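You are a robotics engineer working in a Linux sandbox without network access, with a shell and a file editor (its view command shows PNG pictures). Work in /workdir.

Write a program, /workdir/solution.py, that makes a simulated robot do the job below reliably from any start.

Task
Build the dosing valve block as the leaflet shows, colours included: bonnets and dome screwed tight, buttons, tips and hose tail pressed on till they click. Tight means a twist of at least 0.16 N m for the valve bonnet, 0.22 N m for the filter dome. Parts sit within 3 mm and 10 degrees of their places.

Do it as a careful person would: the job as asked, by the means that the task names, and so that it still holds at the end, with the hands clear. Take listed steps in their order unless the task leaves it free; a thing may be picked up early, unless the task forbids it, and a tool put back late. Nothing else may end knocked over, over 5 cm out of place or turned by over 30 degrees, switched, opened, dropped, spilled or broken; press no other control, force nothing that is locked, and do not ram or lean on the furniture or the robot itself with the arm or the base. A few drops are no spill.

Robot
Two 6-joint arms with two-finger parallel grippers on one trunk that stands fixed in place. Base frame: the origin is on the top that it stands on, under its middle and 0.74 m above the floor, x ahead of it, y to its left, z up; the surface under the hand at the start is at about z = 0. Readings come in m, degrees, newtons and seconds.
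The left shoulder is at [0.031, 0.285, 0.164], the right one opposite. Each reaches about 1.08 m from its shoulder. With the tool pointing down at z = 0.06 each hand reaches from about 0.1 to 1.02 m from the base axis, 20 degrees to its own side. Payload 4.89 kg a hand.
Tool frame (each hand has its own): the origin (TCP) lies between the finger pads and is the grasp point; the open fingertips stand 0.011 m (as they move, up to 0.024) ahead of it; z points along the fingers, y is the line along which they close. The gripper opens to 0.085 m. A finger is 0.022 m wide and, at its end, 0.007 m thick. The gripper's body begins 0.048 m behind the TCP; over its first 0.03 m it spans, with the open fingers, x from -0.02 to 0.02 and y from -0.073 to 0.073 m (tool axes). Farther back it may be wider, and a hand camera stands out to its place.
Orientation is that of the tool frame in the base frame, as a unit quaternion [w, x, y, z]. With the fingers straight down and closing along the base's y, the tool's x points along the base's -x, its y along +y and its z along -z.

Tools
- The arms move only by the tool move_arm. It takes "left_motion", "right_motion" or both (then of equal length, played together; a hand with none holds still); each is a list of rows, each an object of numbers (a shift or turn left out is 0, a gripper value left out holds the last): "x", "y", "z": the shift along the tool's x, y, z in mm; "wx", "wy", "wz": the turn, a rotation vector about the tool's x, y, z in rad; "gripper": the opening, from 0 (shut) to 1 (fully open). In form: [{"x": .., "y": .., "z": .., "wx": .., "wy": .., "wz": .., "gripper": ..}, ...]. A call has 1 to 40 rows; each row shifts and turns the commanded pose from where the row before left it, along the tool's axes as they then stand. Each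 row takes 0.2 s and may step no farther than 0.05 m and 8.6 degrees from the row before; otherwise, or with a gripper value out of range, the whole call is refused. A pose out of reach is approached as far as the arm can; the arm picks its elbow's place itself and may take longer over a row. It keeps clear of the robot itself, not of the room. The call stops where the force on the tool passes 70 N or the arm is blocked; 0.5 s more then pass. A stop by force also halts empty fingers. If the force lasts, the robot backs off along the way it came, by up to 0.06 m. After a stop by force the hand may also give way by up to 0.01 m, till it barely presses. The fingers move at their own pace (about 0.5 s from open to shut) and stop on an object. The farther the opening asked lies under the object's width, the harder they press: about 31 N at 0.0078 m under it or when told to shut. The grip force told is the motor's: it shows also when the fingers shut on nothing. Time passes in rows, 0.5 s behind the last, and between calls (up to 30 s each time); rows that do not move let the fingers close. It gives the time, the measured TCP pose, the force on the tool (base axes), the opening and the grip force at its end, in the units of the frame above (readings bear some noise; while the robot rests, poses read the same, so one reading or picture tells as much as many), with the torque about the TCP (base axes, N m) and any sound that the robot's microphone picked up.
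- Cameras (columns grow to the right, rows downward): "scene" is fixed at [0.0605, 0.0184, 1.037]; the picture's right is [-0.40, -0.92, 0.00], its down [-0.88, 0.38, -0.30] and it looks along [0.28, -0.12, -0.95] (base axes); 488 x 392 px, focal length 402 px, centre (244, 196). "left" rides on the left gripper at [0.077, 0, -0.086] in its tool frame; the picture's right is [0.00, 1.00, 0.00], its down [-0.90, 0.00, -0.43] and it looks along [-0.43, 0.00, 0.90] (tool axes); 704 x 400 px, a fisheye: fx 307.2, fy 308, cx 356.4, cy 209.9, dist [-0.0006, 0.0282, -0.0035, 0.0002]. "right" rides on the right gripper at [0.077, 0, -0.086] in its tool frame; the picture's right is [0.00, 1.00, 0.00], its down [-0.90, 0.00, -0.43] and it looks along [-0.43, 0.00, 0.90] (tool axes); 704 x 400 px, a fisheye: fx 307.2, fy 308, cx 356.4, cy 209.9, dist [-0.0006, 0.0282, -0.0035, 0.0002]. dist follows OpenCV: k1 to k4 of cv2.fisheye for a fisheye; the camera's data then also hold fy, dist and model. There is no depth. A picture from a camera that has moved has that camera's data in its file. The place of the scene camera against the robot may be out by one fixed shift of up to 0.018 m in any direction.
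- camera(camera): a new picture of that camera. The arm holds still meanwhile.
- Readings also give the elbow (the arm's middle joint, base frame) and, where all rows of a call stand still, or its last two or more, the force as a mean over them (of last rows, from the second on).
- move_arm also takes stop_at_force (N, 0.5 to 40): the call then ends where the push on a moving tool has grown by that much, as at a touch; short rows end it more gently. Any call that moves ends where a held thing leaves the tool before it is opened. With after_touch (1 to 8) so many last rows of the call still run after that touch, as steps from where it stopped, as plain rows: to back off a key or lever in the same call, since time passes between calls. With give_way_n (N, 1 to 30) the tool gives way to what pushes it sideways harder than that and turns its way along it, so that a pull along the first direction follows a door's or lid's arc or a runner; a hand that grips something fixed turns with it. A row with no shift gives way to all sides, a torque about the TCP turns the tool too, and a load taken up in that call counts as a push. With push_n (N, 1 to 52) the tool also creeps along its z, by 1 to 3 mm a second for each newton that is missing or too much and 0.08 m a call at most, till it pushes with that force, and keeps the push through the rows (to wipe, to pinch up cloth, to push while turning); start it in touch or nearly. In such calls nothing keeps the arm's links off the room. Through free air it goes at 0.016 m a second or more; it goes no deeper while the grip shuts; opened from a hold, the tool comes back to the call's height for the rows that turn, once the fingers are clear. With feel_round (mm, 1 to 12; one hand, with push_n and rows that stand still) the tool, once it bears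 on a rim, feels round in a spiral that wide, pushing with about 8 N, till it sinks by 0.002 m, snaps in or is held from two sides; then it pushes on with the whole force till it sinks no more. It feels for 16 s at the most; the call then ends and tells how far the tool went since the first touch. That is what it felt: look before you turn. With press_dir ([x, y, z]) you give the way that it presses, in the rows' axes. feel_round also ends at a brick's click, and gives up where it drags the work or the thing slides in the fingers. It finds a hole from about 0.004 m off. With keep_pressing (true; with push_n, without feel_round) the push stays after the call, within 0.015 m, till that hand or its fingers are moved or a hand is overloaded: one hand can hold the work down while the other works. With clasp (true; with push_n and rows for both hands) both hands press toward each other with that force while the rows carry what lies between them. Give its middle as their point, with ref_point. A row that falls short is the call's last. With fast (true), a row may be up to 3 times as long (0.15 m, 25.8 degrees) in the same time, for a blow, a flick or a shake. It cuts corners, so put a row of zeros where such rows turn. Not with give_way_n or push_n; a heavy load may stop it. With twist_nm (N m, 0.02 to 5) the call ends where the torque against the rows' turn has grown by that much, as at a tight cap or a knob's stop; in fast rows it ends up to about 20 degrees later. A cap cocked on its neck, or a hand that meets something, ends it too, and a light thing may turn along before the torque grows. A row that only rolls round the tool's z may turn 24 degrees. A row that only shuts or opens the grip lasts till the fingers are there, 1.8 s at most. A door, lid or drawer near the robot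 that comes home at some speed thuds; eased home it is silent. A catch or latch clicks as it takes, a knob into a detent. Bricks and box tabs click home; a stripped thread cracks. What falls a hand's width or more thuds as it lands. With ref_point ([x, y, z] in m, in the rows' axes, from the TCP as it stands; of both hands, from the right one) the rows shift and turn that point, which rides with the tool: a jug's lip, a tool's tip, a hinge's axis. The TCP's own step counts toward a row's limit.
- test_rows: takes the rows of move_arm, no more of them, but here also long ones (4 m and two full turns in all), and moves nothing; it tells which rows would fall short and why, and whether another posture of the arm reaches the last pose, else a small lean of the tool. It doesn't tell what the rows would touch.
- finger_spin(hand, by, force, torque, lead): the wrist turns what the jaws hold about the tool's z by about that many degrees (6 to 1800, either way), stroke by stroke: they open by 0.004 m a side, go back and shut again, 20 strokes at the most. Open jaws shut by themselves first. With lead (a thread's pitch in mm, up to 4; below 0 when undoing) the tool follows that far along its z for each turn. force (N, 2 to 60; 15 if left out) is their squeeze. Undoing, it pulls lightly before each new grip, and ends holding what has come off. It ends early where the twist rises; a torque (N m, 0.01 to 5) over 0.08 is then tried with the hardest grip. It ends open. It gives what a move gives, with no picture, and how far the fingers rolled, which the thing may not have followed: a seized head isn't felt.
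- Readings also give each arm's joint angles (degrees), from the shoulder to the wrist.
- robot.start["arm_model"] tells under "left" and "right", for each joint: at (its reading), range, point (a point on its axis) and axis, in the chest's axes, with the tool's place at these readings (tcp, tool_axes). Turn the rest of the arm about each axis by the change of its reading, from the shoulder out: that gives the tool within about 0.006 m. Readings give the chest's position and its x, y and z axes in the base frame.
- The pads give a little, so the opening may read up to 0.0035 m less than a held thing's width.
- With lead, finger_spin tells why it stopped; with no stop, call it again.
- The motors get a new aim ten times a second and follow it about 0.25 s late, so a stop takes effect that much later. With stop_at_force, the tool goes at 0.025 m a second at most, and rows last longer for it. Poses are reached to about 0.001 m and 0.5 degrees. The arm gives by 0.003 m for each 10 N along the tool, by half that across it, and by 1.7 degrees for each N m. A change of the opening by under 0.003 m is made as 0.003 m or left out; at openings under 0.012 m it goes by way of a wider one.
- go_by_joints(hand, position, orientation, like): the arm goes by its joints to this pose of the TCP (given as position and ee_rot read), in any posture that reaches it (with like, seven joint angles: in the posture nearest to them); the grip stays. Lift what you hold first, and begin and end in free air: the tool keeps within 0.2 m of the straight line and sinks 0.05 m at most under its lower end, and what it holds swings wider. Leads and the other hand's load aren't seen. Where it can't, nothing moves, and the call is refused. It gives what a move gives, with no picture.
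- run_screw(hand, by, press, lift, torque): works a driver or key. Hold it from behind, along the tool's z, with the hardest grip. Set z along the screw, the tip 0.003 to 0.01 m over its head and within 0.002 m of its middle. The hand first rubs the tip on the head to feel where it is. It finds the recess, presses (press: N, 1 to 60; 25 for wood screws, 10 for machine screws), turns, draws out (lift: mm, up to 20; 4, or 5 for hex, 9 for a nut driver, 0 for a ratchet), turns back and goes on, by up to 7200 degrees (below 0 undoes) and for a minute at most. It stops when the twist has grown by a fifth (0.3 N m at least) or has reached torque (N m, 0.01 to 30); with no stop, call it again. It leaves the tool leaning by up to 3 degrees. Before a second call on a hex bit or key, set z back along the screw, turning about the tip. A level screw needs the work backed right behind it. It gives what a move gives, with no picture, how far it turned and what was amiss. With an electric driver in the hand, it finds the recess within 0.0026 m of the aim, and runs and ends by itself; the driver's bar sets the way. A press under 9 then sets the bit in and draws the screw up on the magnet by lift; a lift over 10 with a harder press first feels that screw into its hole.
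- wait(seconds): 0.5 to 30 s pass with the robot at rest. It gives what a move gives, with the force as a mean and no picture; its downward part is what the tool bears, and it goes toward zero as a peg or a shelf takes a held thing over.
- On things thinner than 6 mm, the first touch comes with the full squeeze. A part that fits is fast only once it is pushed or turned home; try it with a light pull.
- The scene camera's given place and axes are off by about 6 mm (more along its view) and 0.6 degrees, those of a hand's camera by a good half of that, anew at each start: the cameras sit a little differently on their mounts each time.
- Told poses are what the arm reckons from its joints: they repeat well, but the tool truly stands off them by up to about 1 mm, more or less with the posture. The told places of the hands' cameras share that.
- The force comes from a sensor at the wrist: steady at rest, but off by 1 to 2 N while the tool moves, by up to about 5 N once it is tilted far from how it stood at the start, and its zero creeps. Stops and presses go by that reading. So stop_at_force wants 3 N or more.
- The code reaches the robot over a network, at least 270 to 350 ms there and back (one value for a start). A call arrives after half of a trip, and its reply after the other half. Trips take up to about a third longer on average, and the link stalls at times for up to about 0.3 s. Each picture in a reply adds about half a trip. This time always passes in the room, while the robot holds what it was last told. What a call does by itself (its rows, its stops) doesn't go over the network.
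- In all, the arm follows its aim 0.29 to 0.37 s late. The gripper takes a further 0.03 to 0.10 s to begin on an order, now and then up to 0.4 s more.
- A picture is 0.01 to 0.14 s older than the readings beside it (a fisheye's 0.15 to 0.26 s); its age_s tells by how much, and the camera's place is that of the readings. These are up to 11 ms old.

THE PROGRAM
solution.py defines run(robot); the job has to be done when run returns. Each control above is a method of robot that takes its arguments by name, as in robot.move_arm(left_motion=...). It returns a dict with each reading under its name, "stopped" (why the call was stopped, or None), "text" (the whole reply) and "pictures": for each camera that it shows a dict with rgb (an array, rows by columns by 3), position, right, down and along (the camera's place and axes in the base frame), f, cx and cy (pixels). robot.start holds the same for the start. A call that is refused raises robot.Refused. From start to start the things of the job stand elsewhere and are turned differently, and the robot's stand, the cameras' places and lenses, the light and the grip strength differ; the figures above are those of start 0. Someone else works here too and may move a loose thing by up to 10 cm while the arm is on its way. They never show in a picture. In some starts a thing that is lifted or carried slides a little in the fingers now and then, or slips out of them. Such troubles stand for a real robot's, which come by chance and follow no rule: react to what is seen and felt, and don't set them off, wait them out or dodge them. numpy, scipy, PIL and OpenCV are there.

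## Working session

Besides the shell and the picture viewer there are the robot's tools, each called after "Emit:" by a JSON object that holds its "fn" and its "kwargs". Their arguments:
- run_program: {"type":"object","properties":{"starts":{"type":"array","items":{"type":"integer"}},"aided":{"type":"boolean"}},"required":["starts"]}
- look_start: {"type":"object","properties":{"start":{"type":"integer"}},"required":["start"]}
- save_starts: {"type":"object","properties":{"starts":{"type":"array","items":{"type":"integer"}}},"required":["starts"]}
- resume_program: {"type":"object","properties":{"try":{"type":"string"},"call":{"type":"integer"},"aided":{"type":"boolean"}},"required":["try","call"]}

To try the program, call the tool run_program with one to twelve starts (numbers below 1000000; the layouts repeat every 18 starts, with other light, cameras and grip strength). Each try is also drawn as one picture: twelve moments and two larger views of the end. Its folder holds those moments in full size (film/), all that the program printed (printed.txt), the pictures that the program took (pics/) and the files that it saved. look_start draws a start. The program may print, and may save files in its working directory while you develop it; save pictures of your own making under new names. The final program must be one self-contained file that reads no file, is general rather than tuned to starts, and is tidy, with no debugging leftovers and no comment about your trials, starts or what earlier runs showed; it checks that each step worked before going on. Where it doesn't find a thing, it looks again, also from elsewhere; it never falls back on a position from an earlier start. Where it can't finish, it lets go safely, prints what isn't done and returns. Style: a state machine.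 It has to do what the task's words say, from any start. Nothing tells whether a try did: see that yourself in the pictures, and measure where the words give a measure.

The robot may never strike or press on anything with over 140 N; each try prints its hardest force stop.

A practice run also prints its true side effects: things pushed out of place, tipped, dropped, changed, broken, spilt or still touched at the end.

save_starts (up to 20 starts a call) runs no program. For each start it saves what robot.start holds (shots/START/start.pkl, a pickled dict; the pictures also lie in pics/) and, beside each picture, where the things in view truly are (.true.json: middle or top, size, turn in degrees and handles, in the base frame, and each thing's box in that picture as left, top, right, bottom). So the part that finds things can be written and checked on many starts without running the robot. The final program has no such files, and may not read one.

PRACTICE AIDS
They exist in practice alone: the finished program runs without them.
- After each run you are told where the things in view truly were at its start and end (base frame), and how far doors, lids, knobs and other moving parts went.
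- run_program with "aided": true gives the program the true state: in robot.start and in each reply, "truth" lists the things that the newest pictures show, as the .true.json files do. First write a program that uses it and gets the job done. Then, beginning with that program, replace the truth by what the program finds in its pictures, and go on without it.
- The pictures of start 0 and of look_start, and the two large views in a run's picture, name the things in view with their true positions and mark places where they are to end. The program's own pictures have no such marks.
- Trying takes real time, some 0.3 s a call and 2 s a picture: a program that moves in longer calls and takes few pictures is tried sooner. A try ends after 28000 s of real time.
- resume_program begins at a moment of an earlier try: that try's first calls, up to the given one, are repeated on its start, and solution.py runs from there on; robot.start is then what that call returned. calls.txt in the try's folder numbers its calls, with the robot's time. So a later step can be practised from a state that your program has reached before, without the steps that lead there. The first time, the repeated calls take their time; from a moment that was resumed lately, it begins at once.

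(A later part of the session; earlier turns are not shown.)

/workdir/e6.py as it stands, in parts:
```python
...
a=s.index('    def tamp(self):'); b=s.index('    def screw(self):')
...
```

View /workdir/v/a.png

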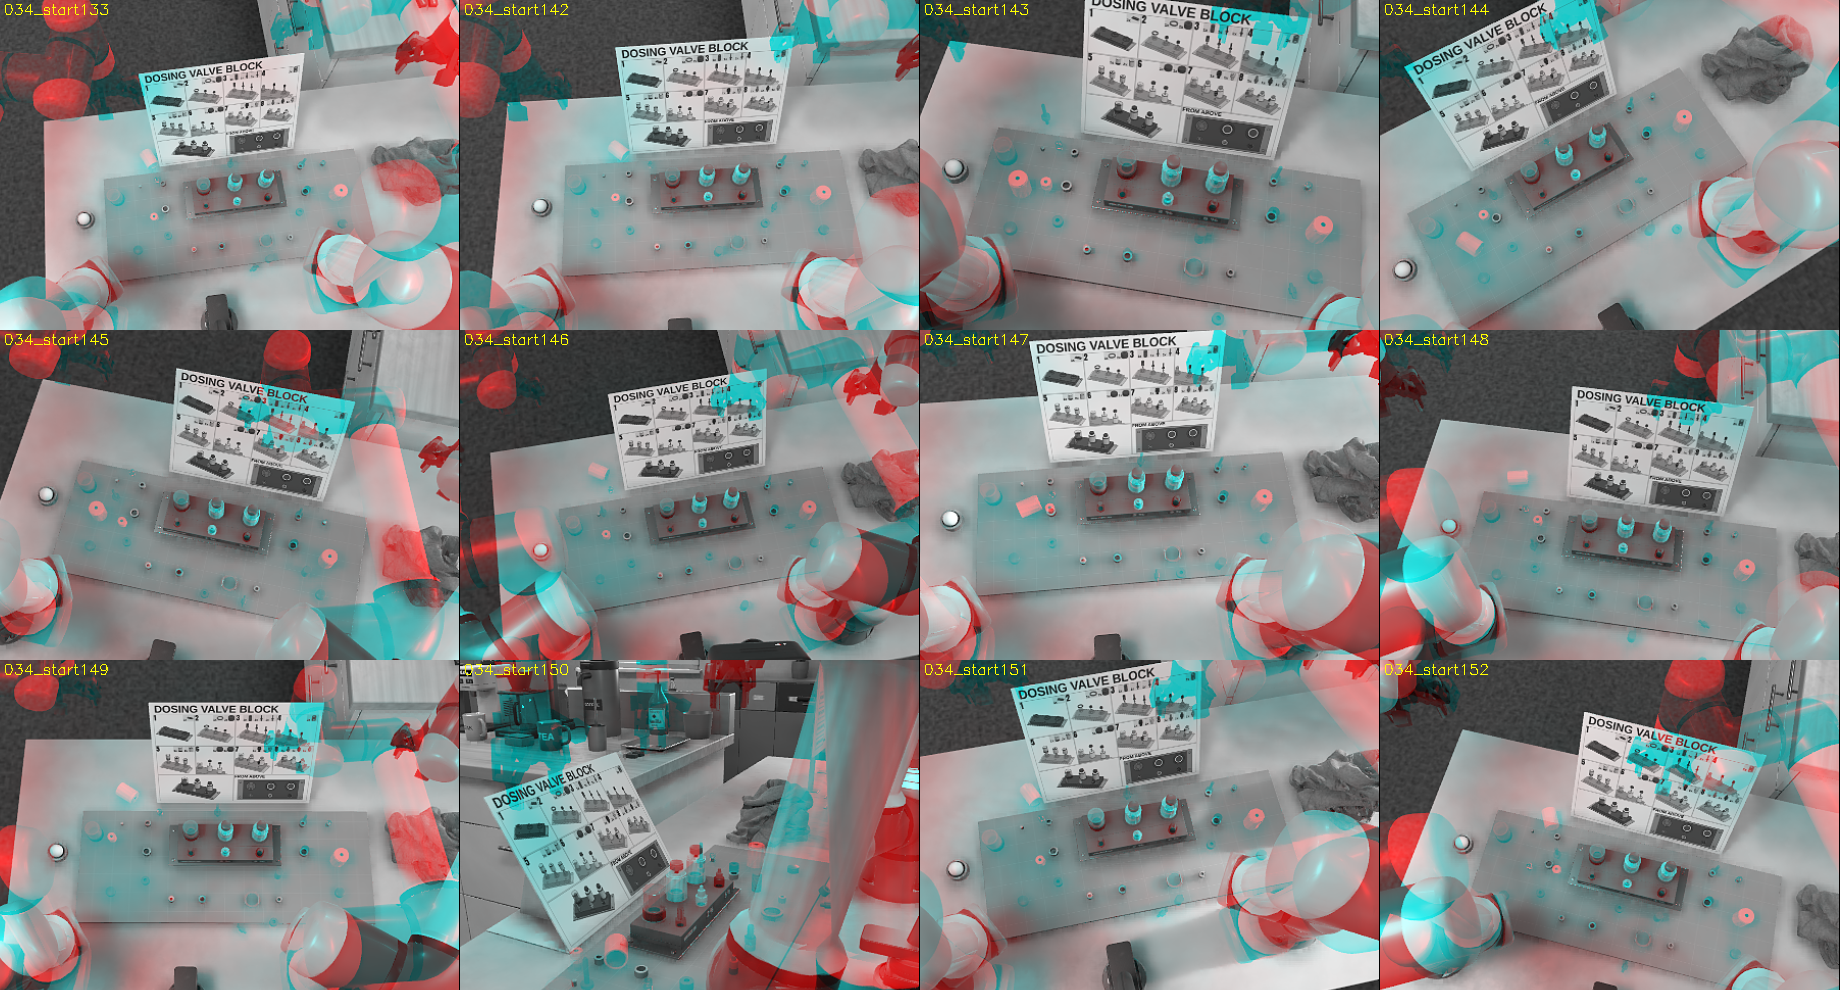

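Emit:
{"fn": "run_program", "kwargs": {"starts": [500013,500014,500015,500016,500017,500018,500019,700016,700017,700018,700019,700020]}}

```text
start 500013: the program ran to its end; ended at 1428 s after 587 calls; force stops 0; side effects: none; picture: runs/035_start500013/film.png
truly, at the start (base frame, m): valve seat middle [0.305, 0.115, 0.016], turned -90.0 degrees; blue valve stem middle [0.497, -0.194, 0.045], turned -14.0 degrees; valve spring middle [0.422, 0.093, 0.019], turned 51.0 degrees; white nozzle middle [0.547, 0.18, 0.011], turned -72.0 degrees; valve seat middle [0.213, -0.098, 0.016], turned -53.0 degrees; red valve stem middle [0.465, -0.305, 0.045], turned -90.0 degrees; valve spring middle [0.465, -0.375, 0.019], turned -90.0 degrees; black nozzle middle [0.385, -0.305, 0.027], turned -90.0 degrees; inlet filter middle [0.243, -0.3, 0.03], turned -85.0 degrees; bowl gasket middle [0.255, -0.165, 0.019], turned -90.0 degrees; valve bonnet middle [0.406, 0.156, 0.029], turned -69.0 degrees; blue valve button middle [0.275, 0.205, 0.017], turned -90.0 degrees; yellow metering tip middle [0.255, 0.045, 0.026], turned -90.0 degrees; valve bonnet middle [0.365, -0.395, 0.035], turned -90.0 degrees; red valve button middle [0.275, -0.395, 0.017], turned -90.0 degrees; purple metering tip middle [0.161, -0.209, 0.007], turned -137.0 degrees
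truly, at the end (base frame, m): blue valve stem middle [0.425, -0.095, 0.079], turned -14.0 degrees; white nozzle middle [0.373, -0.095, 0.044], turned -67.0 degrees; black nozzle middle [0.374, -0.185, 0.044], turned -63.0 degrees; inlet filter middle [0.425, -0.005, 0.074], turned -116.0 degrees; bowl gasket middle [0.424, -0.006, 0.045], turned -15.0 degrees; valve bonnet middle [0.425, -0.185, 0.071], turned -1.0 degrees; blue valve button middle [0.425, -0.095, 0.114], turned -90.0 degrees; yellow metering tip middle [0.373, -0.095, 0.066], turned -90.0 degrees; valve bonnet middle [0.425, -0.095, 0.071], turned -83.0 degrees; red valve button middle [0.425, -0.185, 0.114], turned -90.0 degrees; purple metering tip middle [0.374, -0.185, 0.066], turned 173.0 degrees; filter dome middle [0.425, -0.005, 0.076], turned -98.0 degrees; hose tail middle [0.373, -0.005, 0.054], turned -90.0 degrees; orange team shirt middle [0.404, -0.657, 0.05], its own corners (two of the hem, then the upper outer ends) [[0.486, -0.678, 0.002], [0.452, -0.662, 0.001], [0.502, -0.565, 0.011], [0.47, -0.613, 0.001]], the middle of its top edge [0.387, -0.672, 0.1], 12% lying open; table football ball middle [0.385, 0.355, 0.022], turned 90.0 degrees

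start 500014: the program ran to its end; ended at 388 s after 199 calls; force stops 0; side effects: none; picture: runs/035_start500014/film.png
truly, at the start (base frame, m): valve seat middle [0.305, 0.215, 0.016], turned -90.0 degrees; blue valve stem middle [0.492, 0.086, 0.045], turned -128.0 degrees; valve spring middle [0.372, 0.196, 0.019], turned -159.0 degrees; white nozzle middle [0.555, 0.3, 0.018], turned 137.0 degrees; valve seat middle [0.124, -0.217, 0.007], turned -159.0 degrees; red valve stem middle [0.465, -0.205, 0.045], turned -90.0 degrees; valve spring middle [0.465, -0.275, 0.019], turned -90.0 degrees; black nozzle middle [0.385, -0.205, 0.027], turned -90.0 degrees; inlet filter middle [0.245, -0.239, 0.03], turned 87.0 degrees; bowl gasket middle [0.255, -0.065, 0.019], turned -90.0 degrees; valve bonnet middle [0.402, 0.276, 0.029], turned -124.0 degrees; blue valve button middle [0.275, 0.305, 0.017], turned -90.0 degrees; yellow metering tip middle [0.255, 0.145, 0.026], turned -90.0 degrees; valve bonnet middle [0.365, -0.295, 0.035], turned -90.0 degrees; red valve button middle [0.275, -0.295, 0.017], turned -90.0 degrees; purple metering tip middle [0.232, -0.172, 0.016], turned 110.0 degrees
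truly, at the end (base frame, m): valve seat middle [0.305, 0.215, 0.016], turned -90.0 degrees; blue valve stem middle [0.492, 0.086, 0.045], turned -128.0 degrees; valve spring middle [0.372, 0.196, 0.019], turned -159.0 degrees; white nozzle middle [0.555, 0.3, 0.018], turned 137.0 degrees; valve seat middle [0.124, -0.217, 0.007], turned -159.0 degrees; red valve stem middle [0.465, -0.205, 0.045], turned -90.0 degrees; valve spring middle [0.465, -0.275, 0.019], turned -90.0 degrees; black nozzle middle [0.385, -0.205, 0.027], turned -90.0 degrees; inlet filter middle [0.245, -0.239, 0.03], turned 87.0 degrees; bowl gasket middle [0.322, 0.034, 0.031], turned -119.0 degrees; valve bonnet middle [0.421, 0.261, 0.029], turned -39.0 degrees; blue valve button middle [0.275, 0.305, 0.017], turned -90.0 degrees; yellow metering tip middle [0.255, 0.145, 0.026], turned -90.0 degrees; valve bonnet middle [0.365, -0.295, 0.035], turned -90.0 degrees; red valve button middle [0.275, -0.295, 0.017], turned -90.0 degrees; purple metering tip middle [0.233, -0.172, 0.016], turned 21.0 degrees
Not done: gasket (left), seat (middle), seat (right), filter (left), blue stem (middle), red stem (right), spring (middle), spring (right), dome (left), bonnet (middle), bonnet (right), blue button (middle), red button (right), white nozzle (middle), black nozzle (right), hose tail (left), yellow tip (middle), purple tip (right)

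start 500015: the program ran to its end; ended at 1466 s after 602 calls; force stops 0; side effects: none; picture: runs/035_start500015/film.png
truly, at the start (base frame, m): valve seat middle [0.305, 0.115, 0.016], turned -90.0 degrees; blue valve stem middle [0.415, 0.084, 0.045], turned -55.0 degrees; valve spring middle [0.489, 0.135, 0.019], turned 37.0 degrees; white nozzle middle [0.542, 0.199, 0.018], turned -31.0 degrees; valve seat middle [0.276, -0.342, 0.016], turned -36.0 degrees; red valve stem middle [0.465, -0.305, 0.045], turned -90.0 degrees; valve spring middle [0.465, -0.375, 0.019], turned -90.0 degrees; black nozzle middle [0.385, -0.305, 0.027], turned -90.0 degrees; inlet filter middle [0.173, -0.166, 0.01], turned 91.0 degrees; bowl gasket middle [0.255, -0.165, 0.019], turned -90.0 degrees; valve bonnet middle [0.381, 0.147, 0.029], turned 1.0 degrees; blue valve button middle [0.275, 0.205, 0.017], turned -90.0 degrees; yellow metering tip middle [0.255, 0.045, 0.026], turned -90.0 degrees; valve bonnet middle [0.365, -0.395, 0.035], turned -90.0 degrees; red valve button middle [0.275, -0.395, 0.017], turned -90.0 degrees; purple metering tip middle [0.185, -0.22, 0.008], turned 166.0 degrees
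truly, at the end (base frame, m): blue valve stem middle [0.425, -0.095, 0.079], turned -55.0 degrees; white nozzle middle [0.372, -0.095, 0.044], turned -29.0 degrees; black nozzle middle [0.372, -0.185, 0.044], turned -90.0 degrees; inlet filter middle [0.424, -0.005, 0.074], turned 97.0 degrees; bowl gasket middle [0.424, -0.005, 0.045], turned -165.0 degrees; valve bonnet middle [0.424, -0.185, 0.071], turned -166.0 degrees; blue valve button middle [0.425, -0.095, 0.114], turned -90.0 degrees; yellow metering tip middle [0.372, -0.095, 0.066], turned -90.0 degrees; valve bonnet middle [0.424, -0.095, 0.071], turned -82.0 degrees; red valve button middle [0.424, -0.185, 0.114], turned -90.0 degrees; purple metering tip middle [0.372, -0.185, 0.066], turned -171.0 degrees; filter dome middle [0.424, -0.005, 0.076], turned -99.0 degrees; hose tail middle [0.372, -0.005, 0.054], turned -90.0 degrees; orange team shirt middle [0.404, -0.657, 0.05], its own corners (two of the hem, then the upper outer ends) [[0.486, -0.678, 0.002], [0.452, -0.662, 0.001], [0.502, -0.565, 0.011], [0.47, -0.613, 0.001]], the middle of its top edge [0.387, -0.672, 0.1], 12% lying open; table football ball middle [0.385, 0.355, 0.022], turned 90.0 degrees

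start 500016: the program ran to its end; ended at 1482 s after 630 calls; force stops 0; side effects: none; picture: runs/035_start500016/film.png
truly, at the start (base frame, m): valve seat middle [0.305, 0.115, 0.016], turned -90.0 degrees; blue valve stem middle [0.534, 0.135, 0.036], turned 159.0 degrees; valve spring middle [0.477, 0.132, 0.019], turned 64.0 degrees; white nozzle middle [0.361, 0.115, 0.027], turned 139.0 degrees; valve seat middle [0.199, -0.315, 0.016], turned 96.0 degrees; red valve stem middle [0.465, -0.305, 0.045], turned -90.0 degrees; valve spring middle [0.465, -0.375, 0.019], turned -90.0 degrees; black nozzle middle [0.385, -0.305, 0.027], turned -90.0 degrees; inlet filter middle [0.33, -0.275, 0.03], turned -58.0 degrees; bowl gasket middle [0.255, -0.165, 0.019], turned -90.0 degrees; valve bonnet middle [0.539, 0.199, 0.02], turned 50.0 degrees; blue valve button middle [0.275, 0.205, 0.017], turned -90.0 degrees; yellow metering tip middle [0.255, 0.045, 0.026], turned -90.0 degrees; valve bonnet middle [0.365, -0.395, 0.035], turned -90.0 degrees; red valve button middle [0.275, -0.395, 0.017], turned -90.0 degrees; purple metering tip middle [0.21, -0.281, 0.016], turned 167.0 degrees
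truly, at the end (base frame, m): blue valve stem middle [0.424, -0.095, 0.079], turned 159.0 degrees; white nozzle middle [0.373, -0.094, 0.044], turned 140.0 degrees; black nozzle middle [0.372, -0.185, 0.044], turned -90.0 degrees; inlet filter middle [0.425, -0.005, 0.074], turned -58.0 degrees; bowl gasket middle [0.424, -0.004, 0.045], turned -16.0 degrees; valve bonnet middle [0.424, -0.185, 0.071], turned -62.0 degrees; blue valve button middle [0.424, -0.095, 0.114], turned -90.0 degrees; yellow metering tip middle [0.373, -0.094, 0.066], turned -90.0 degrees; valve bonnet middle [0.424, -0.095, 0.071], turned -95.0 degrees; red valve button middle [0.424, -0.184, 0.114], turned -90.0 degrees; purple metering tip middle [0.372, -0.185, 0.066], turned 152.0 degrees; filter dome middle [0.424, -0.005, 0.076], turned -101.0 degrees; hose tail middle [0.372, -0.005, 0.054], turned -90.0 degrees; orange team shirt middle [0.404, -0.657, 0.05], its own corners (two of the hem, then the upper outer ends) [[0.486, -0.678, 0.002], [0.452, -0.662, 0.001], [0.502, -0.565, 0.011], [0.47, -0.613, 0.001]], the middle of its top edge [0.387, -0.672, 0.1], 12% lying open; table football ball middle [0.385, 0.355, 0.022], turned 90.0 degrees

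start 500017: the program ran to its end; ended at 1406 s after 596 calls; force stops 0; side effects: none; picture: runs/035_start500017/film.png
truly, at the start (base frame, m): valve seat middle [0.255, 0.115, 0.016], turned -90.0 degrees; blue valve stem middle [0.442, -0.076, 0.045], turned 150.0 degrees; valve spring middle [0.436, 0.197, 0.019], turned 61.0 degrees; white nozzle middle [0.31, 0.092, 0.027], turned 144.0 degrees; valve seat middle [0.278, -0.336, 0.016], turned -155.0 degrees; red valve stem middle [0.415, -0.305, 0.045], turned -90.0 degrees; valve spring middle [0.415, -0.375, 0.019], turned -90.0 degrees; black nozzle middle [0.335, -0.305, 0.027], turned -90.0 degrees; inlet filter middle [0.268, -0.083, 0.03], turned 158.0 degrees; bowl gasket middle [0.205, -0.165, 0.019], turned -90.0 degrees; valve bonnet middle [0.34, 0.178, 0.029], turned 35.0 degrees; blue valve button middle [0.225, 0.205, 0.017], turned -90.0 degrees; yellow metering tip middle [0.205, 0.045, 0.026], turned -90.0 degrees; valve bonnet middle [0.315, -0.395, 0.035], turned -90.0 degrees; red valve button middle [0.225, -0.395, 0.017], turned -90.0 degrees; purple metering tip middle [0.128, -0.317, 0.007], turned -166.0 degrees
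truly, at the end (base frame, m): blue valve stem middle [0.375, -0.096, 0.079], turned 152.0 degrees; white nozzle middle [0.323, -0.095, 0.044], turned 137.0 degrees; black nozzle middle [0.323, -0.186, 0.044], turned -89.0 degrees; inlet filter middle [0.375, -0.005, 0.074], turned 159.0 degrees; bowl gasket middle [0.375, -0.006, 0.045], turned -15.0 degrees; valve bonnet middle [0.375, -0.185, 0.071], turned -67.0 degrees; blue valve button middle [0.375, -0.096, 0.114], turned -90.0 degrees; yellow metering tip middle [0.323, -0.095, 0.066], turned -90.0 degrees; valve bonnet middle [0.375, -0.095, 0.071], turned -83.0 degrees; red valve button middle [0.375, -0.185, 0.114], turned -90.0 degrees; purple metering tip middle [0.323, -0.186, 0.066], turned 174.0 degrees; filter dome middle [0.375, -0.005, 0.076], turned -98.0 degrees; hose tail middle [0.323, -0.005, 0.054], turned -90.0 degrees; orange team shirt middle [0.354, -0.657, 0.05], its own corners (two of the hem, then the upper outer ends) [[0.436, -0.678, 0.002], [0.402, -0.662, 0.001], [0.452, -0.565, 0.011], [0.42, -0.613, 0.001]], the middle of its top edge [0.337, -0.672, 0.1], 12% lying open; table football ball middle [0.335, 0.355, 0.022], turned 90.0 degrees

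start 500018: the program ran to its end; ended at 1571 s after 635 calls; force stops 0; side effects: none; picture: runs/035_start500018/film.png
truly, at the start (base frame, m): valve seat middle [0.305, 0.115, 0.016], turned -90.0 degrees; blue valve stem middle [0.529, 0.151, 0.036], turned 79.0 degrees; valve spring middle [0.368, 0.126, 0.019], turned -114.0 degrees; white nozzle middle [0.537, 0.193, 0.018], turned -99.0 degrees; valve seat middle [0.25, -0.103, 0.016], turned 55.0 degrees; red valve stem middle [0.465, -0.305, 0.045], turned -90.0 degrees; valve spring middle [0.465, -0.375, 0.019], turned -90.0 degrees; black nozzle middle [0.385, -0.305, 0.027], turned -90.0 degrees; inlet filter middle [0.152, -0.201, 0.021], turned 78.0 degrees; bowl gasket middle [0.255, -0.165, 0.019], turned -90.0 degrees; valve bonnet middle [0.428, 0.106, 0.028], turned -37.0 degrees; blue valve button middle [0.275, 0.205, 0.017], turned -90.0 degrees; yellow metering tip middle [0.255, 0.045, 0.026], turned -90.0 degrees; valve bonnet middle [0.365, -0.395, 0.035], turned -90.0 degrees; red valve button middle [0.275, -0.395, 0.017], turned -90.0 degrees; purple metering tip middle [0.183, -0.267, 0.007], turned -65.0 degrees
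truly, at the end (base frame, m): blue valve stem middle [0.425, -0.095, 0.079], turned 79.0 degrees; white nozzle middle [0.373, -0.096, 0.044], turned -95.0 degrees; black nozzle middle [0.373, -0.186, 0.044], turned -90.0 degrees; inlet filter middle [0.425, -0.005, 0.074], turned 78.0 degrees; bowl gasket middle [0.424, -0.005, 0.045], turned -15.0 degrees; valve bonnet middle [0.425, -0.185, 0.071], turned 32.0 degrees; blue valve button middle [0.425, -0.095, 0.114], turned -90.0 degrees; yellow metering tip middle [0.373, -0.096, 0.066], turned -90.0 degrees; valve bonnet middle [0.424, -0.095, 0.071], turned -82.0 degrees; red valve button middle [0.424, -0.185, 0.114], turned -91.0 degrees; purple metering tip middle [0.373, -0.186, 0.066], turned 120.0 degrees; filter dome middle [0.424, -0.005, 0.076], turned -101.0 degrees; hose tail middle [0.372, -0.005, 0.054], turned -90.0 degrees; orange team shirt middle [0.404, -0.657, 0.05], its own corners (two of the hem, then the upper outer ends) [[0.486, -0.678, 0.002], [0.452, -0.662, 0.001], [0.502, -0.565, 0.011], [0.47, -0.613, 0.001]], the middle of its top edge [0.387, -0.672, 0.1], 12% lying open; table football ball middle [0.385, 0.355, 0.022], turned 90.0 degrees

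start 500019: the program ran to its end; ended at 1604 s after 690 calls; force stops 0; side effects: none; picture: runs/035_start500019/film.png
truly, at the start (base frame, m): valve seat middle [0.305, 0.115, 0.016], turned -90.0 degrees; blue valve stem middle [0.537, 0.16, 0.036], turned -4.0 degrees; valve spring middle [0.45, 0.109, 0.019], turned 56.0 degrees; white nozzle middle [0.49, 0.185, 0.027], turned 27.0 degrees; valve seat middle [0.08, -0.264, 0.007], turned 151.0 degrees; red valve stem middle [0.465, -0.305, 0.045], turned -90.0 degrees; valve spring middle [0.465, -0.375, 0.019], turned -90.0 degrees; black nozzle middle [0.385, -0.305, 0.027], turned -90.0 degrees; inlet filter middle [0.203, -0.092, 0.03], turned -127.0 degrees; bowl gasket middle [0.255, -0.165, 0.019], turned -90.0 degrees; valve bonnet middle [0.394, 0.153, 0.029], turned 48.0 degrees; blue valve button middle [0.275, 0.205, 0.017], turned -90.0 degrees; yellow metering tip middle [0.255, 0.045, 0.026], turned -90.0 degrees; valve bonnet middle [0.365, -0.395, 0.035], turned -90.0 degrees; red valve button middle [0.275, -0.395, 0.017], turned -90.0 degrees; purple metering tip middle [0.297, -0.334, 0.016], turned -38.0 degrees
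truly, at the end (base frame, m): blue valve stem middle [0.424, -0.095, 0.079], turned -4.0 degrees; white nozzle middle [0.373, -0.095, 0.044], turned 22.0 degrees; black nozzle middle [0.372, -0.185, 0.044], turned -90.0 degrees; inlet filter middle [0.425, -0.005, 0.074], turned -119.0 degrees; bowl gasket middle [0.424, -0.005, 0.045], turned 105.0 degrees; valve bonnet middle [0.424, -0.185, 0.071], turned 167.0 degrees; blue valve button middle [0.424, -0.095, 0.114], turned -90.0 degrees; yellow metering tip middle [0.373, -0.095, 0.066], turned -90.0 degrees; valve bonnet middle [0.424, -0.095, 0.071], turned -82.0 degrees; red valve button middle [0.424, -0.185, 0.114], turned -90.0 degrees; purple metering tip middle [0.372, -0.185, 0.066], turned -170.0 degrees; filter dome middle [0.425, -0.005, 0.076], turned -99.0 degrees; hose tail middle [0.373, -0.005, 0.054], turned -109.0 degrees; orange team shirt middle [0.404, -0.657, 0.05], its own corners (two of the hem, then the upper outer ends) [[0.486, -0.678, 0.002], [0.452, -0.662, 0.001], [0.502, -0.565, 0.011], [0.47, -0.613, 0.001]], the middle of its top edge [0.387, -0.672, 0.1], 12% lying open; table football ball middle [0.385, 0.355, 0.022], turned 90.0 degrees

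start 700016: the program ran to its end; ended at 1429 s after 599 calls; force stops 0; side effects: none; picture: runs/035_start700016/film.png
truly, at the start (base frame, m): valve seat middle [0.305, 0.115, 0.016], turned -90.0 degrees; blue valve stem middle [0.529, 0.151, 0.036], turned 79.0 degrees; valve spring middle [0.368, 0.126, 0.019], turned -114.0 degrees; white nozzle middle [0.537, 0.193, 0.018], turned -99.0 degrees; valve seat middle [0.25, -0.103, 0.016], turned 55.0 degrees; red valve stem middle [0.465, -0.305, 0.045], turned -90.0 degrees; valve spring middle [0.465, -0.375, 0.019], turned -90.0 degrees; black nozzle middle [0.385, -0.305, 0.027], turned -90.0 degrees; inlet filter middle [0.152, -0.201, 0.021], turned 78.0 degrees; bowl gasket middle [0.255, -0.165, 0.019], turned -90.0 degrees; valve bonnet middle [0.428, 0.106, 0.028], turned -37.0 degrees; blue valve button middle [0.275, 0.205, 0.017], turned -90.0 degrees; yellow metering tip middle [0.255, 0.045, 0.026], turned -90.0 degrees; valve bonnet middle [0.365, -0.395, 0.035], turned -90.0 degrees; red valve button middle [0.275, -0.395, 0.017], turned -90.0 degrees; purple metering tip middle [0.183, -0.267, 0.007], turned -65.0 degrees
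truly, at the end (base frame, m): blue valve stem middle [0.425, -0.095, 0.079], turned 79.0 degrees; white nozzle middle [0.373, -0.095, 0.044], turned -99.0 degrees; black nozzle middle [0.373, -0.186, 0.044], turned -88.0 degrees; inlet filter middle [0.425, -0.005, 0.074], turned 78.0 degrees; bowl gasket middle [0.425, -0.005, 0.045], turned -14.0 degrees; valve bonnet middle [0.425, -0.185, 0.071], turned 32.0 degrees; blue valve button middle [0.425, -0.095, 0.114], turned -90.0 degrees; yellow metering tip middle [0.373, -0.095, 0.066], turned -89.0 degrees; valve bonnet middle [0.425, -0.095, 0.071], turned -83.0 degrees; red valve button middle [0.424, -0.185, 0.114], turned -90.0 degrees; purple metering tip middle [0.373, -0.186, 0.066], turned 156.0 degrees; filter dome middle [0.424, -0.005, 0.076], turned -102.0 degrees; hose tail middle [0.372, -0.005, 0.054], turned -90.0 degrees; orange team shirt middle [0.404, -0.657, 0.05], its own corners (two of the hem, then the upper outer ends) [[0.486, -0.678, 0.002], [0.452, -0.662, 0.001], [0.502, -0.565, 0.011], [0.47, -0.613, 0.001]], the middle of its top edge [0.387, -0.672, 0.1], 12% lying open; table football ball middle [0.385, 0.355, 0.022], turned 90.0 degrees

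start 700017: the program ran to its end; ended at 1371 s after 586 calls; force stops 0; side effects: none; picture: runs/035_start700017/film.png
truly, at the start (base frame, m): valve seat middle [0.305, 0.115, 0.016], turned -90.0 degrees; blue valve stem middle [0.537, 0.16, 0.036], turned -4.0 degrees; valve spring middle [0.45, 0.109, 0.019], turned 56.0 degrees; white nozzle middle [0.49, 0.185, 0.027], turned 27.0 degrees; red valve stem middle [0.465, -0.305, 0.045], turned -90.0 degrees; valve spring middle [0.465, -0.375, 0.019], turned -90.0 degrees; black nozzle middle [0.385, -0.305, 0.027], turned -90.0 degrees; inlet filter middle [0.203, -0.092, 0.03], turned -127.0 degrees; bowl gasket middle [0.255, -0.165, 0.019], turned -90.0 degrees; valve bonnet middle [0.394, 0.153, 0.029], turned 48.0 degrees; blue valve button middle [0.275, 0.205, 0.017], turned -90.0 degrees; yellow metering tip middle [0.255, 0.045, 0.026], turned -90.0 degrees; valve bonnet middle [0.365, -0.395, 0.035], turned -90.0 degrees; red valve button middle [0.275, -0.395, 0.017], turned -90.0 degrees; purple metering tip middle [0.297, -0.334, 0.016], turned -38.0 degrees; filter dome middle [0.435, 0.255, 0.037], turned -90.0 degrees
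truly, at the end (base frame, m): blue valve stem middle [0.424, -0.096, 0.079], turned -4.0 degrees; white nozzle middle [0.373, -0.095, 0.044], turned 25.0 degrees; black nozzle middle [0.373, -0.185, 0.044], turned -90.0 degrees; inlet filter middle [0.425, -0.005, 0.074], turned -127.0 degrees; bowl gasket middle [0.424, -0.005, 0.045], turned -15.0 degrees; valve bonnet middle [0.424, -0.185, 0.071], turned 167.0 degrees; blue valve button middle [0.424, -0.096, 0.114], turned -90.0 degrees; yellow metering tip middle [0.373, -0.095, 0.066], turned -90.0 degrees; valve bonnet middle [0.424, -0.095, 0.071], turned -82.0 degrees; red valve button middle [0.425, -0.185, 0.114], turned -90.0 degrees; purple metering tip middle [0.373, -0.185, 0.066], turned 175.0 degrees; filter dome middle [0.424, -0.005, 0.076], turned -93.0 degrees; hose tail middle [0.372, -0.005, 0.054], turned -90.0 degrees; orange team shirt middle [0.404, -0.657, 0.05], its own corners (two of the hem, then the upper outer ends) [[0.486, -0.678, 0.002], [0.452, -0.662, 0.001], [0.502, -0.565, 0.011], [0.47, -0.613, 0.001]], the middle of its top edge [0.387, -0.672, 0.1], 12% lying open; table football ball middle [0.385, 0.355, 0.022], turned 90.0 degrees

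start 700018: the program ran to its end; ended at 1495 s after 608 calls; force stops 0; side effects: none; picture: runs/035_start700018/film.png
truly, at the start (base frame, m): valve seat middle [0.305, 0.115, 0.016], turned -90.0 degrees; blue valve stem middle [0.351, 0.204, 0.045], turned -52.0 degrees; valve spring middle [0.489, 0.054, 0.019], turned 54.0 degrees; white nozzle middle [0.39, 0.149, 0.027], turned -172.0 degrees; valve seat middle [0.302, -0.244, 0.016], turned -132.0 degrees; red valve stem middle [0.465, -0.305, 0.045], turned -90.0 degrees; valve spring middle [0.465, -0.375, 0.019], turned -90.0 degrees; black nozzle middle [0.385, -0.305, 0.027], turned -90.0 degrees; inlet filter middle [0.232, -0.111, 0.03], turned -54.0 degrees; bowl gasket middle [0.255, -0.165, 0.019], turned -90.0 degrees; valve bonnet middle [0.537, 0.141, 0.019], turned -42.0 degrees; blue valve button middle [0.275, 0.205, 0.017], turned -90.0 degrees; yellow metering tip middle [0.255, 0.045, 0.026], turned -90.0 degrees; valve bonnet middle [0.365, -0.395, 0.035], turned -90.0 degrees; red valve button middle [0.275, -0.395, 0.017], turned -90.0 degrees; purple metering tip middle [0.346, -0.274, 0.016], turned 61.0 degrees
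truly, at the end (base frame, m): blue valve stem middle [0.425, -0.095, 0.079], turned -52.0 degrees; white nozzle middle [0.373, -0.095, 0.044], turned -171.0 degrees; black nozzle middle [0.372, -0.185, 0.044], turned -96.0 degrees; inlet filter middle [0.425, -0.005, 0.074], turned -54.0 degrees; bowl gasket middle [0.425, -0.006, 0.045], turned -16.0 degrees; valve bonnet middle [0.424, -0.185, 0.071], turned -65.0 degrees; blue valve button middle [0.425, -0.095, 0.114], turned -90.0 degrees; yellow metering tip middle [0.373, -0.095, 0.066], turned -90.0 degrees; valve bonnet middle [0.425, -0.095, 0.071], turned -82.0 degrees; red valve button middle [0.424, -0.185, 0.114], turned -90.0 degrees; purple metering tip middle [0.372, -0.185, 0.066], turned -172.0 degrees; filter dome middle [0.425, -0.005, 0.076], turned -98.0 degrees; hose tail middle [0.373, -0.005, 0.054], turned -90.0 degrees; orange team shirt middle [0.404, -0.657, 0.05], its own corners (two of the hem, then the upper outer ends) [[0.486, -0.678, 0.002], [0.452, -0.662, 0.001], [0.502, -0.565, 0.011], [0.47, -0.613, 0.001]], the middle of its top edge [0.387, -0.672, 0.1], 12% lying open; table football ball middle [0.385, 0.355, 0.022], turned 90.0 degrees

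start 700019: the program ran to its end; ended at 1357 s after 550 calls; force stops 0; side effects: none; picture: runs/035_start700019/film.png
truly, at the start (base frame, m): valve seat middle [0.305, 0.215, 0.016], turned -90.0 degrees; blue valve stem middle [0.537, 0.293, 0.036], turned 33.0 degrees; valve spring middle [0.476, 0.251, 0.019], turned -38.0 degrees; white nozzle middle [0.375, 0.252, 0.027], turned -34.0 degrees; valve seat middle [0.166, -0.121, 0.007], turned -41.0 degrees; red valve stem middle [0.465, -0.205, 0.045], turned -90.0 degrees; valve spring middle [0.465, -0.275, 0.019], turned -90.0 degrees; black nozzle middle [0.385, -0.205, 0.027], turned -90.0 degrees; inlet filter middle [0.317, -0.069, 0.03], turned -98.0 degrees; bowl gasket middle [0.255, -0.065, 0.019], turned -90.0 degrees; valve bonnet middle [0.365, 0.305, 0.035], turned -90.0 degrees; blue valve button middle [0.275, 0.305, 0.017], turned -90.0 degrees; yellow metering tip middle [0.255, 0.145, 0.026], turned -90.0 degrees; valve bonnet middle [0.365, -0.295, 0.035], turned -90.0 degrees; red valve button middle [0.275, -0.295, 0.017], turned -90.0 degrees; purple metering tip middle [0.24, -0.254, 0.016], turned 15.0 degrees
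truly, at the end (base frame, m): blue valve stem middle [0.425, 0.005, 0.079], turned 33.0 degrees; white nozzle middle [0.373, 0.005, 0.044], turned -34.0 degrees; black nozzle middle [0.373, -0.085, 0.044], turned -90.0 degrees; inlet filter middle [0.425, 0.095, 0.074], turned -98.0 degrees; bowl gasket middle [0.424, 0.095, 0.045], turned -161.0 degrees; valve bonnet middle [0.425, -0.085, 0.071], turned -81.0 degrees; blue valve button middle [0.425, 0.005, 0.114], turned -90.0 degrees; yellow metering tip middle [0.373, 0.005, 0.066], turned -90.0 degrees; valve bonnet middle [0.425, 0.005, 0.071], turned -84.0 degrees; red valve button middle [0.424, -0.085, 0.114], turned -90.0 degrees; purple metering tip middle [0.373, -0.084, 0.066], turned -127.0 degrees; filter dome middle [0.425, 0.095, 0.076], turned -98.0 degrees; hose tail middle [0.373, 0.095, 0.054], turned -89.0 degrees; orange team shirt middle [0.404, -0.557, 0.05], its own corners (two of the hem, then the upper outer ends) [[0.486, -0.578, 0.002], [0.452, -0.562, 0.001], [0.502, -0.465, 0.011], [0.47, -0.513, 0.001]], the middle of its top edge [0.387, -0.572, 0.1], 12% lying open; table football ball middle [0.385, 0.455, 0.022], turned 90.0 degrees

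start 700020: the program ran to its end; ended at 1383 s after 557 calls; force stops 0; side effects: none; picture: runs/035_start700020/film.png
truly, at the start (base frame, m): valve seat middle [0.305, 0.115, 0.016], turned -90.0 degrees; blue valve stem middle [0.431, 0.095, 0.045], turned -94.0 degrees; valve spring middle [0.494, -0.081, 0.019], turned 122.0 degrees; white nozzle middle [0.4, 0.136, 0.027], turned 38.0 degrees; valve seat middle [0.146, -0.242, 0.007], turned 100.0 degrees; red valve stem middle [0.465, -0.305, 0.045], turned -90.0 degrees; valve spring middle [0.465, -0.375, 0.019], turned -90.0 degrees; black nozzle middle [0.385, -0.305, 0.027], turned -90.0 degrees; inlet filter middle [0.175, -0.181, 0.021], turned -30.0 degrees; bowl gasket middle [0.255, -0.165, 0.019], turned -90.0 degrees; valve bonnet middle [0.358, 0.195, 0.029], turned 26.0 degrees; blue valve button middle [0.275, 0.205, 0.017], turned -90.0 degrees; yellow metering tip middle [0.255, 0.045, 0.026], turned -90.0 degrees; valve bonnet middle [0.365, -0.395, 0.035], turned -90.0 degrees; red valve button middle [0.275, -0.395, 0.017], turned -90.0 degrees; purple metering tip middle [0.291, -0.231, 0.016], turned 75.0 degrees
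truly, at the end (base frame, m): blue valve stem middle [0.424, -0.095, 0.079], turned -94.0 degrees; white nozzle middle [0.373, -0.095, 0.044], turned 38.0 degrees; black nozzle middle [0.372, -0.185, 0.044], turned -96.0 degrees; inlet filter middle [0.424, -0.005, 0.074], turned -29.0 degrees; bowl gasket middle [0.424, -0.004, 0.045], turned -14.0 degrees; valve bonnet middle [0.424, -0.185, 0.071], turned -71.0 degrees; blue valve button middle [0.424, -0.095, 0.114], turned -90.0 degrees; yellow metering tip middle [0.373, -0.095, 0.066], turned -90.0 degrees; valve bonnet middle [0.424, -0.095, 0.071], turned -82.0 degrees; red valve button middle [0.424, -0.184, 0.114], turned -90.0 degrees; purple metering tip middle [0.372, -0.185, 0.066], turned 174.0 degrees; filter dome middle [0.424, -0.005, 0.076], turned -99.0 degrees; hose tail middle [0.372, -0.005, 0.054], turned -90.0 degrees; orange team shirt middle [0.404, -0.657, 0.05], its own corners (two of the hem, then the upper outer ends) [[0.486, -0.678, 0.002], [0.452, -0.662, 0.001], [0.502, -0.565, 0.011], [0.47, -0.613, 0.001]], the middle of its top edge [0.387, -0.672, 0.1], 12% lying open; table football ball middle [0.385, 0.355, 0.022], turned 90.0 degrees
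```

```bash
cd /workdir; sed -n 62,125p runs/035_start500014/calls.txt | tr '\n' ';'; echo; ls runs/035_start500014/pics | grep png | tr '\n' ' '
```

```text
62 141.4 s camera;63 145.7 s move_arm;64 148.0 s move_arm;65 150.0 s move_arm;66 150.4 s test_rows;67 153.3 s move_arm;68 155.1 s move_arm;69 155.4 s test_rows;70 156.7 s move_arm;71 158.8 s move_arm;72 162.4 s move_arm;73 162.8 s camera;74 163.3 s test_rows;75 167.1 s move_arm;76 167.4 s camera;77 168.0 s test_rows;78 171.9 s move_arm;79 172.2 s camera;80 173.0 s test_rows;81 174.9 s move_arm;82 177.0 s move_arm;83 180.8 s move_arm;84 181.3 s camera;85 181.8 s test_rows;86 184.4 s move_arm;87 184.7 s camera;88 185.2 s test_rows;89 187.8 s move_arm;90 188.2 s camera;91 188.7 s test_rows;92 191.1 s move_arm;93 191.4 s camera;94 191.9 s test_rows;95 194.5 s move_arm;96 194.9 s camera;97 195.4 s test_rows;98 198.0 s move_arm;99 198.3 s camera;100 198.8 s test_rows;101 203.2 s move_arm;102 203.6 s test_rows;103 204.8 s move_arm;104 206.9 s move_arm;105 210.4 s move_arm;106 210.8 s camera;107 211.3 s test_rows;108 213.9 s move_arm;109 214.3 s camera;110 214.8 s test_rows;111 217.4 s move_arm;112 217.8 s camera;113 218.3 s test_rows;114 220.7 s move_arm;115 221.1 s camera;116 221.6 s test_rows;117 224.3 s move_arm;118 224.7 s camera;119 225.2 s test_rows;120 227.8 s move_arm;121 228.2 s camera;122 243.5 s test_rows;123 247.0 s move_arm;124 247.3 s camera;125 247.9 s test_rows;
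000_left.png 000_right.png 000_scene.png 006_right.png 009_right.png 011_right.png 014_right.png 017_right.png 019_right.png 024_left.png 027_left.png 029_left.png 032_left.png 034_left.png 036_left.png 042_left.png 044_left.png 047_left.png 049_left.png 052_left.png 060_right.png 063_right.png 065_right.png 068_right.png 071_right.png 081_right.png 094_right.png 098_right.png 101_right.png 107_right.png 110_right.png 114_right.png 117_right.png 120_right.png 124_right.png 132_left.png 135_left.png 138_left.png 141_left.png 145_left.png 148_left.png 152_left.png 155_left.png 158_left.png 162_left.png 165_left.png 168_left.png 174_right.png 177_right.png 180_right.png 183_right.png 186_right.png 190_right.png 194_right.png 197_right.png 200_right.png 203_right.png 206_right.png 210_right.png 215_left.png 218_left.png 222_left.png 225_left.png 228_left.png 231_left.png 
```

View /workdir/runs/035_start500014/film.png

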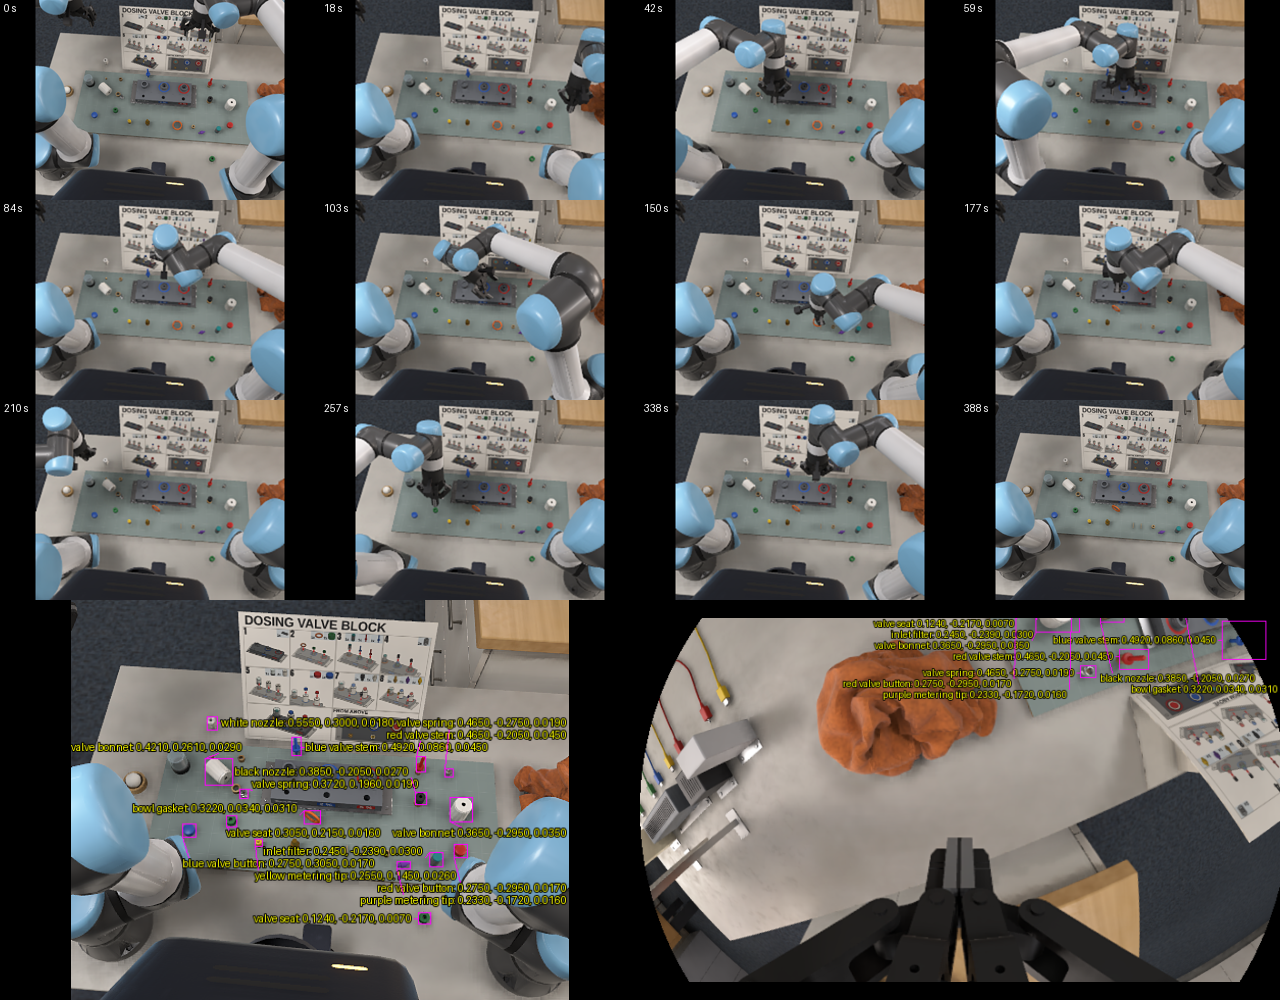

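```bash
cd /workdir; python - <<'E'
import cv2,numpy as np
ims=[]
for n in ['094_right','098_right','101_right','117_right','120_right','132_left']:
    im=cv2.imread(f'runs/035_start500014/pics/{n}.png')[:,52:652]
    im=cv2.rotate(im,cv2.ROTATE_180); cv2.putText(im,n,(3,14),0,.5,(0,255,255),1); ims.append(im)
cv2.imwrite('v/a.png',np.vstack([np.hstack(ims[:3]),np.hstack(ims[3:])]))
E
```

```text
(no output)
```

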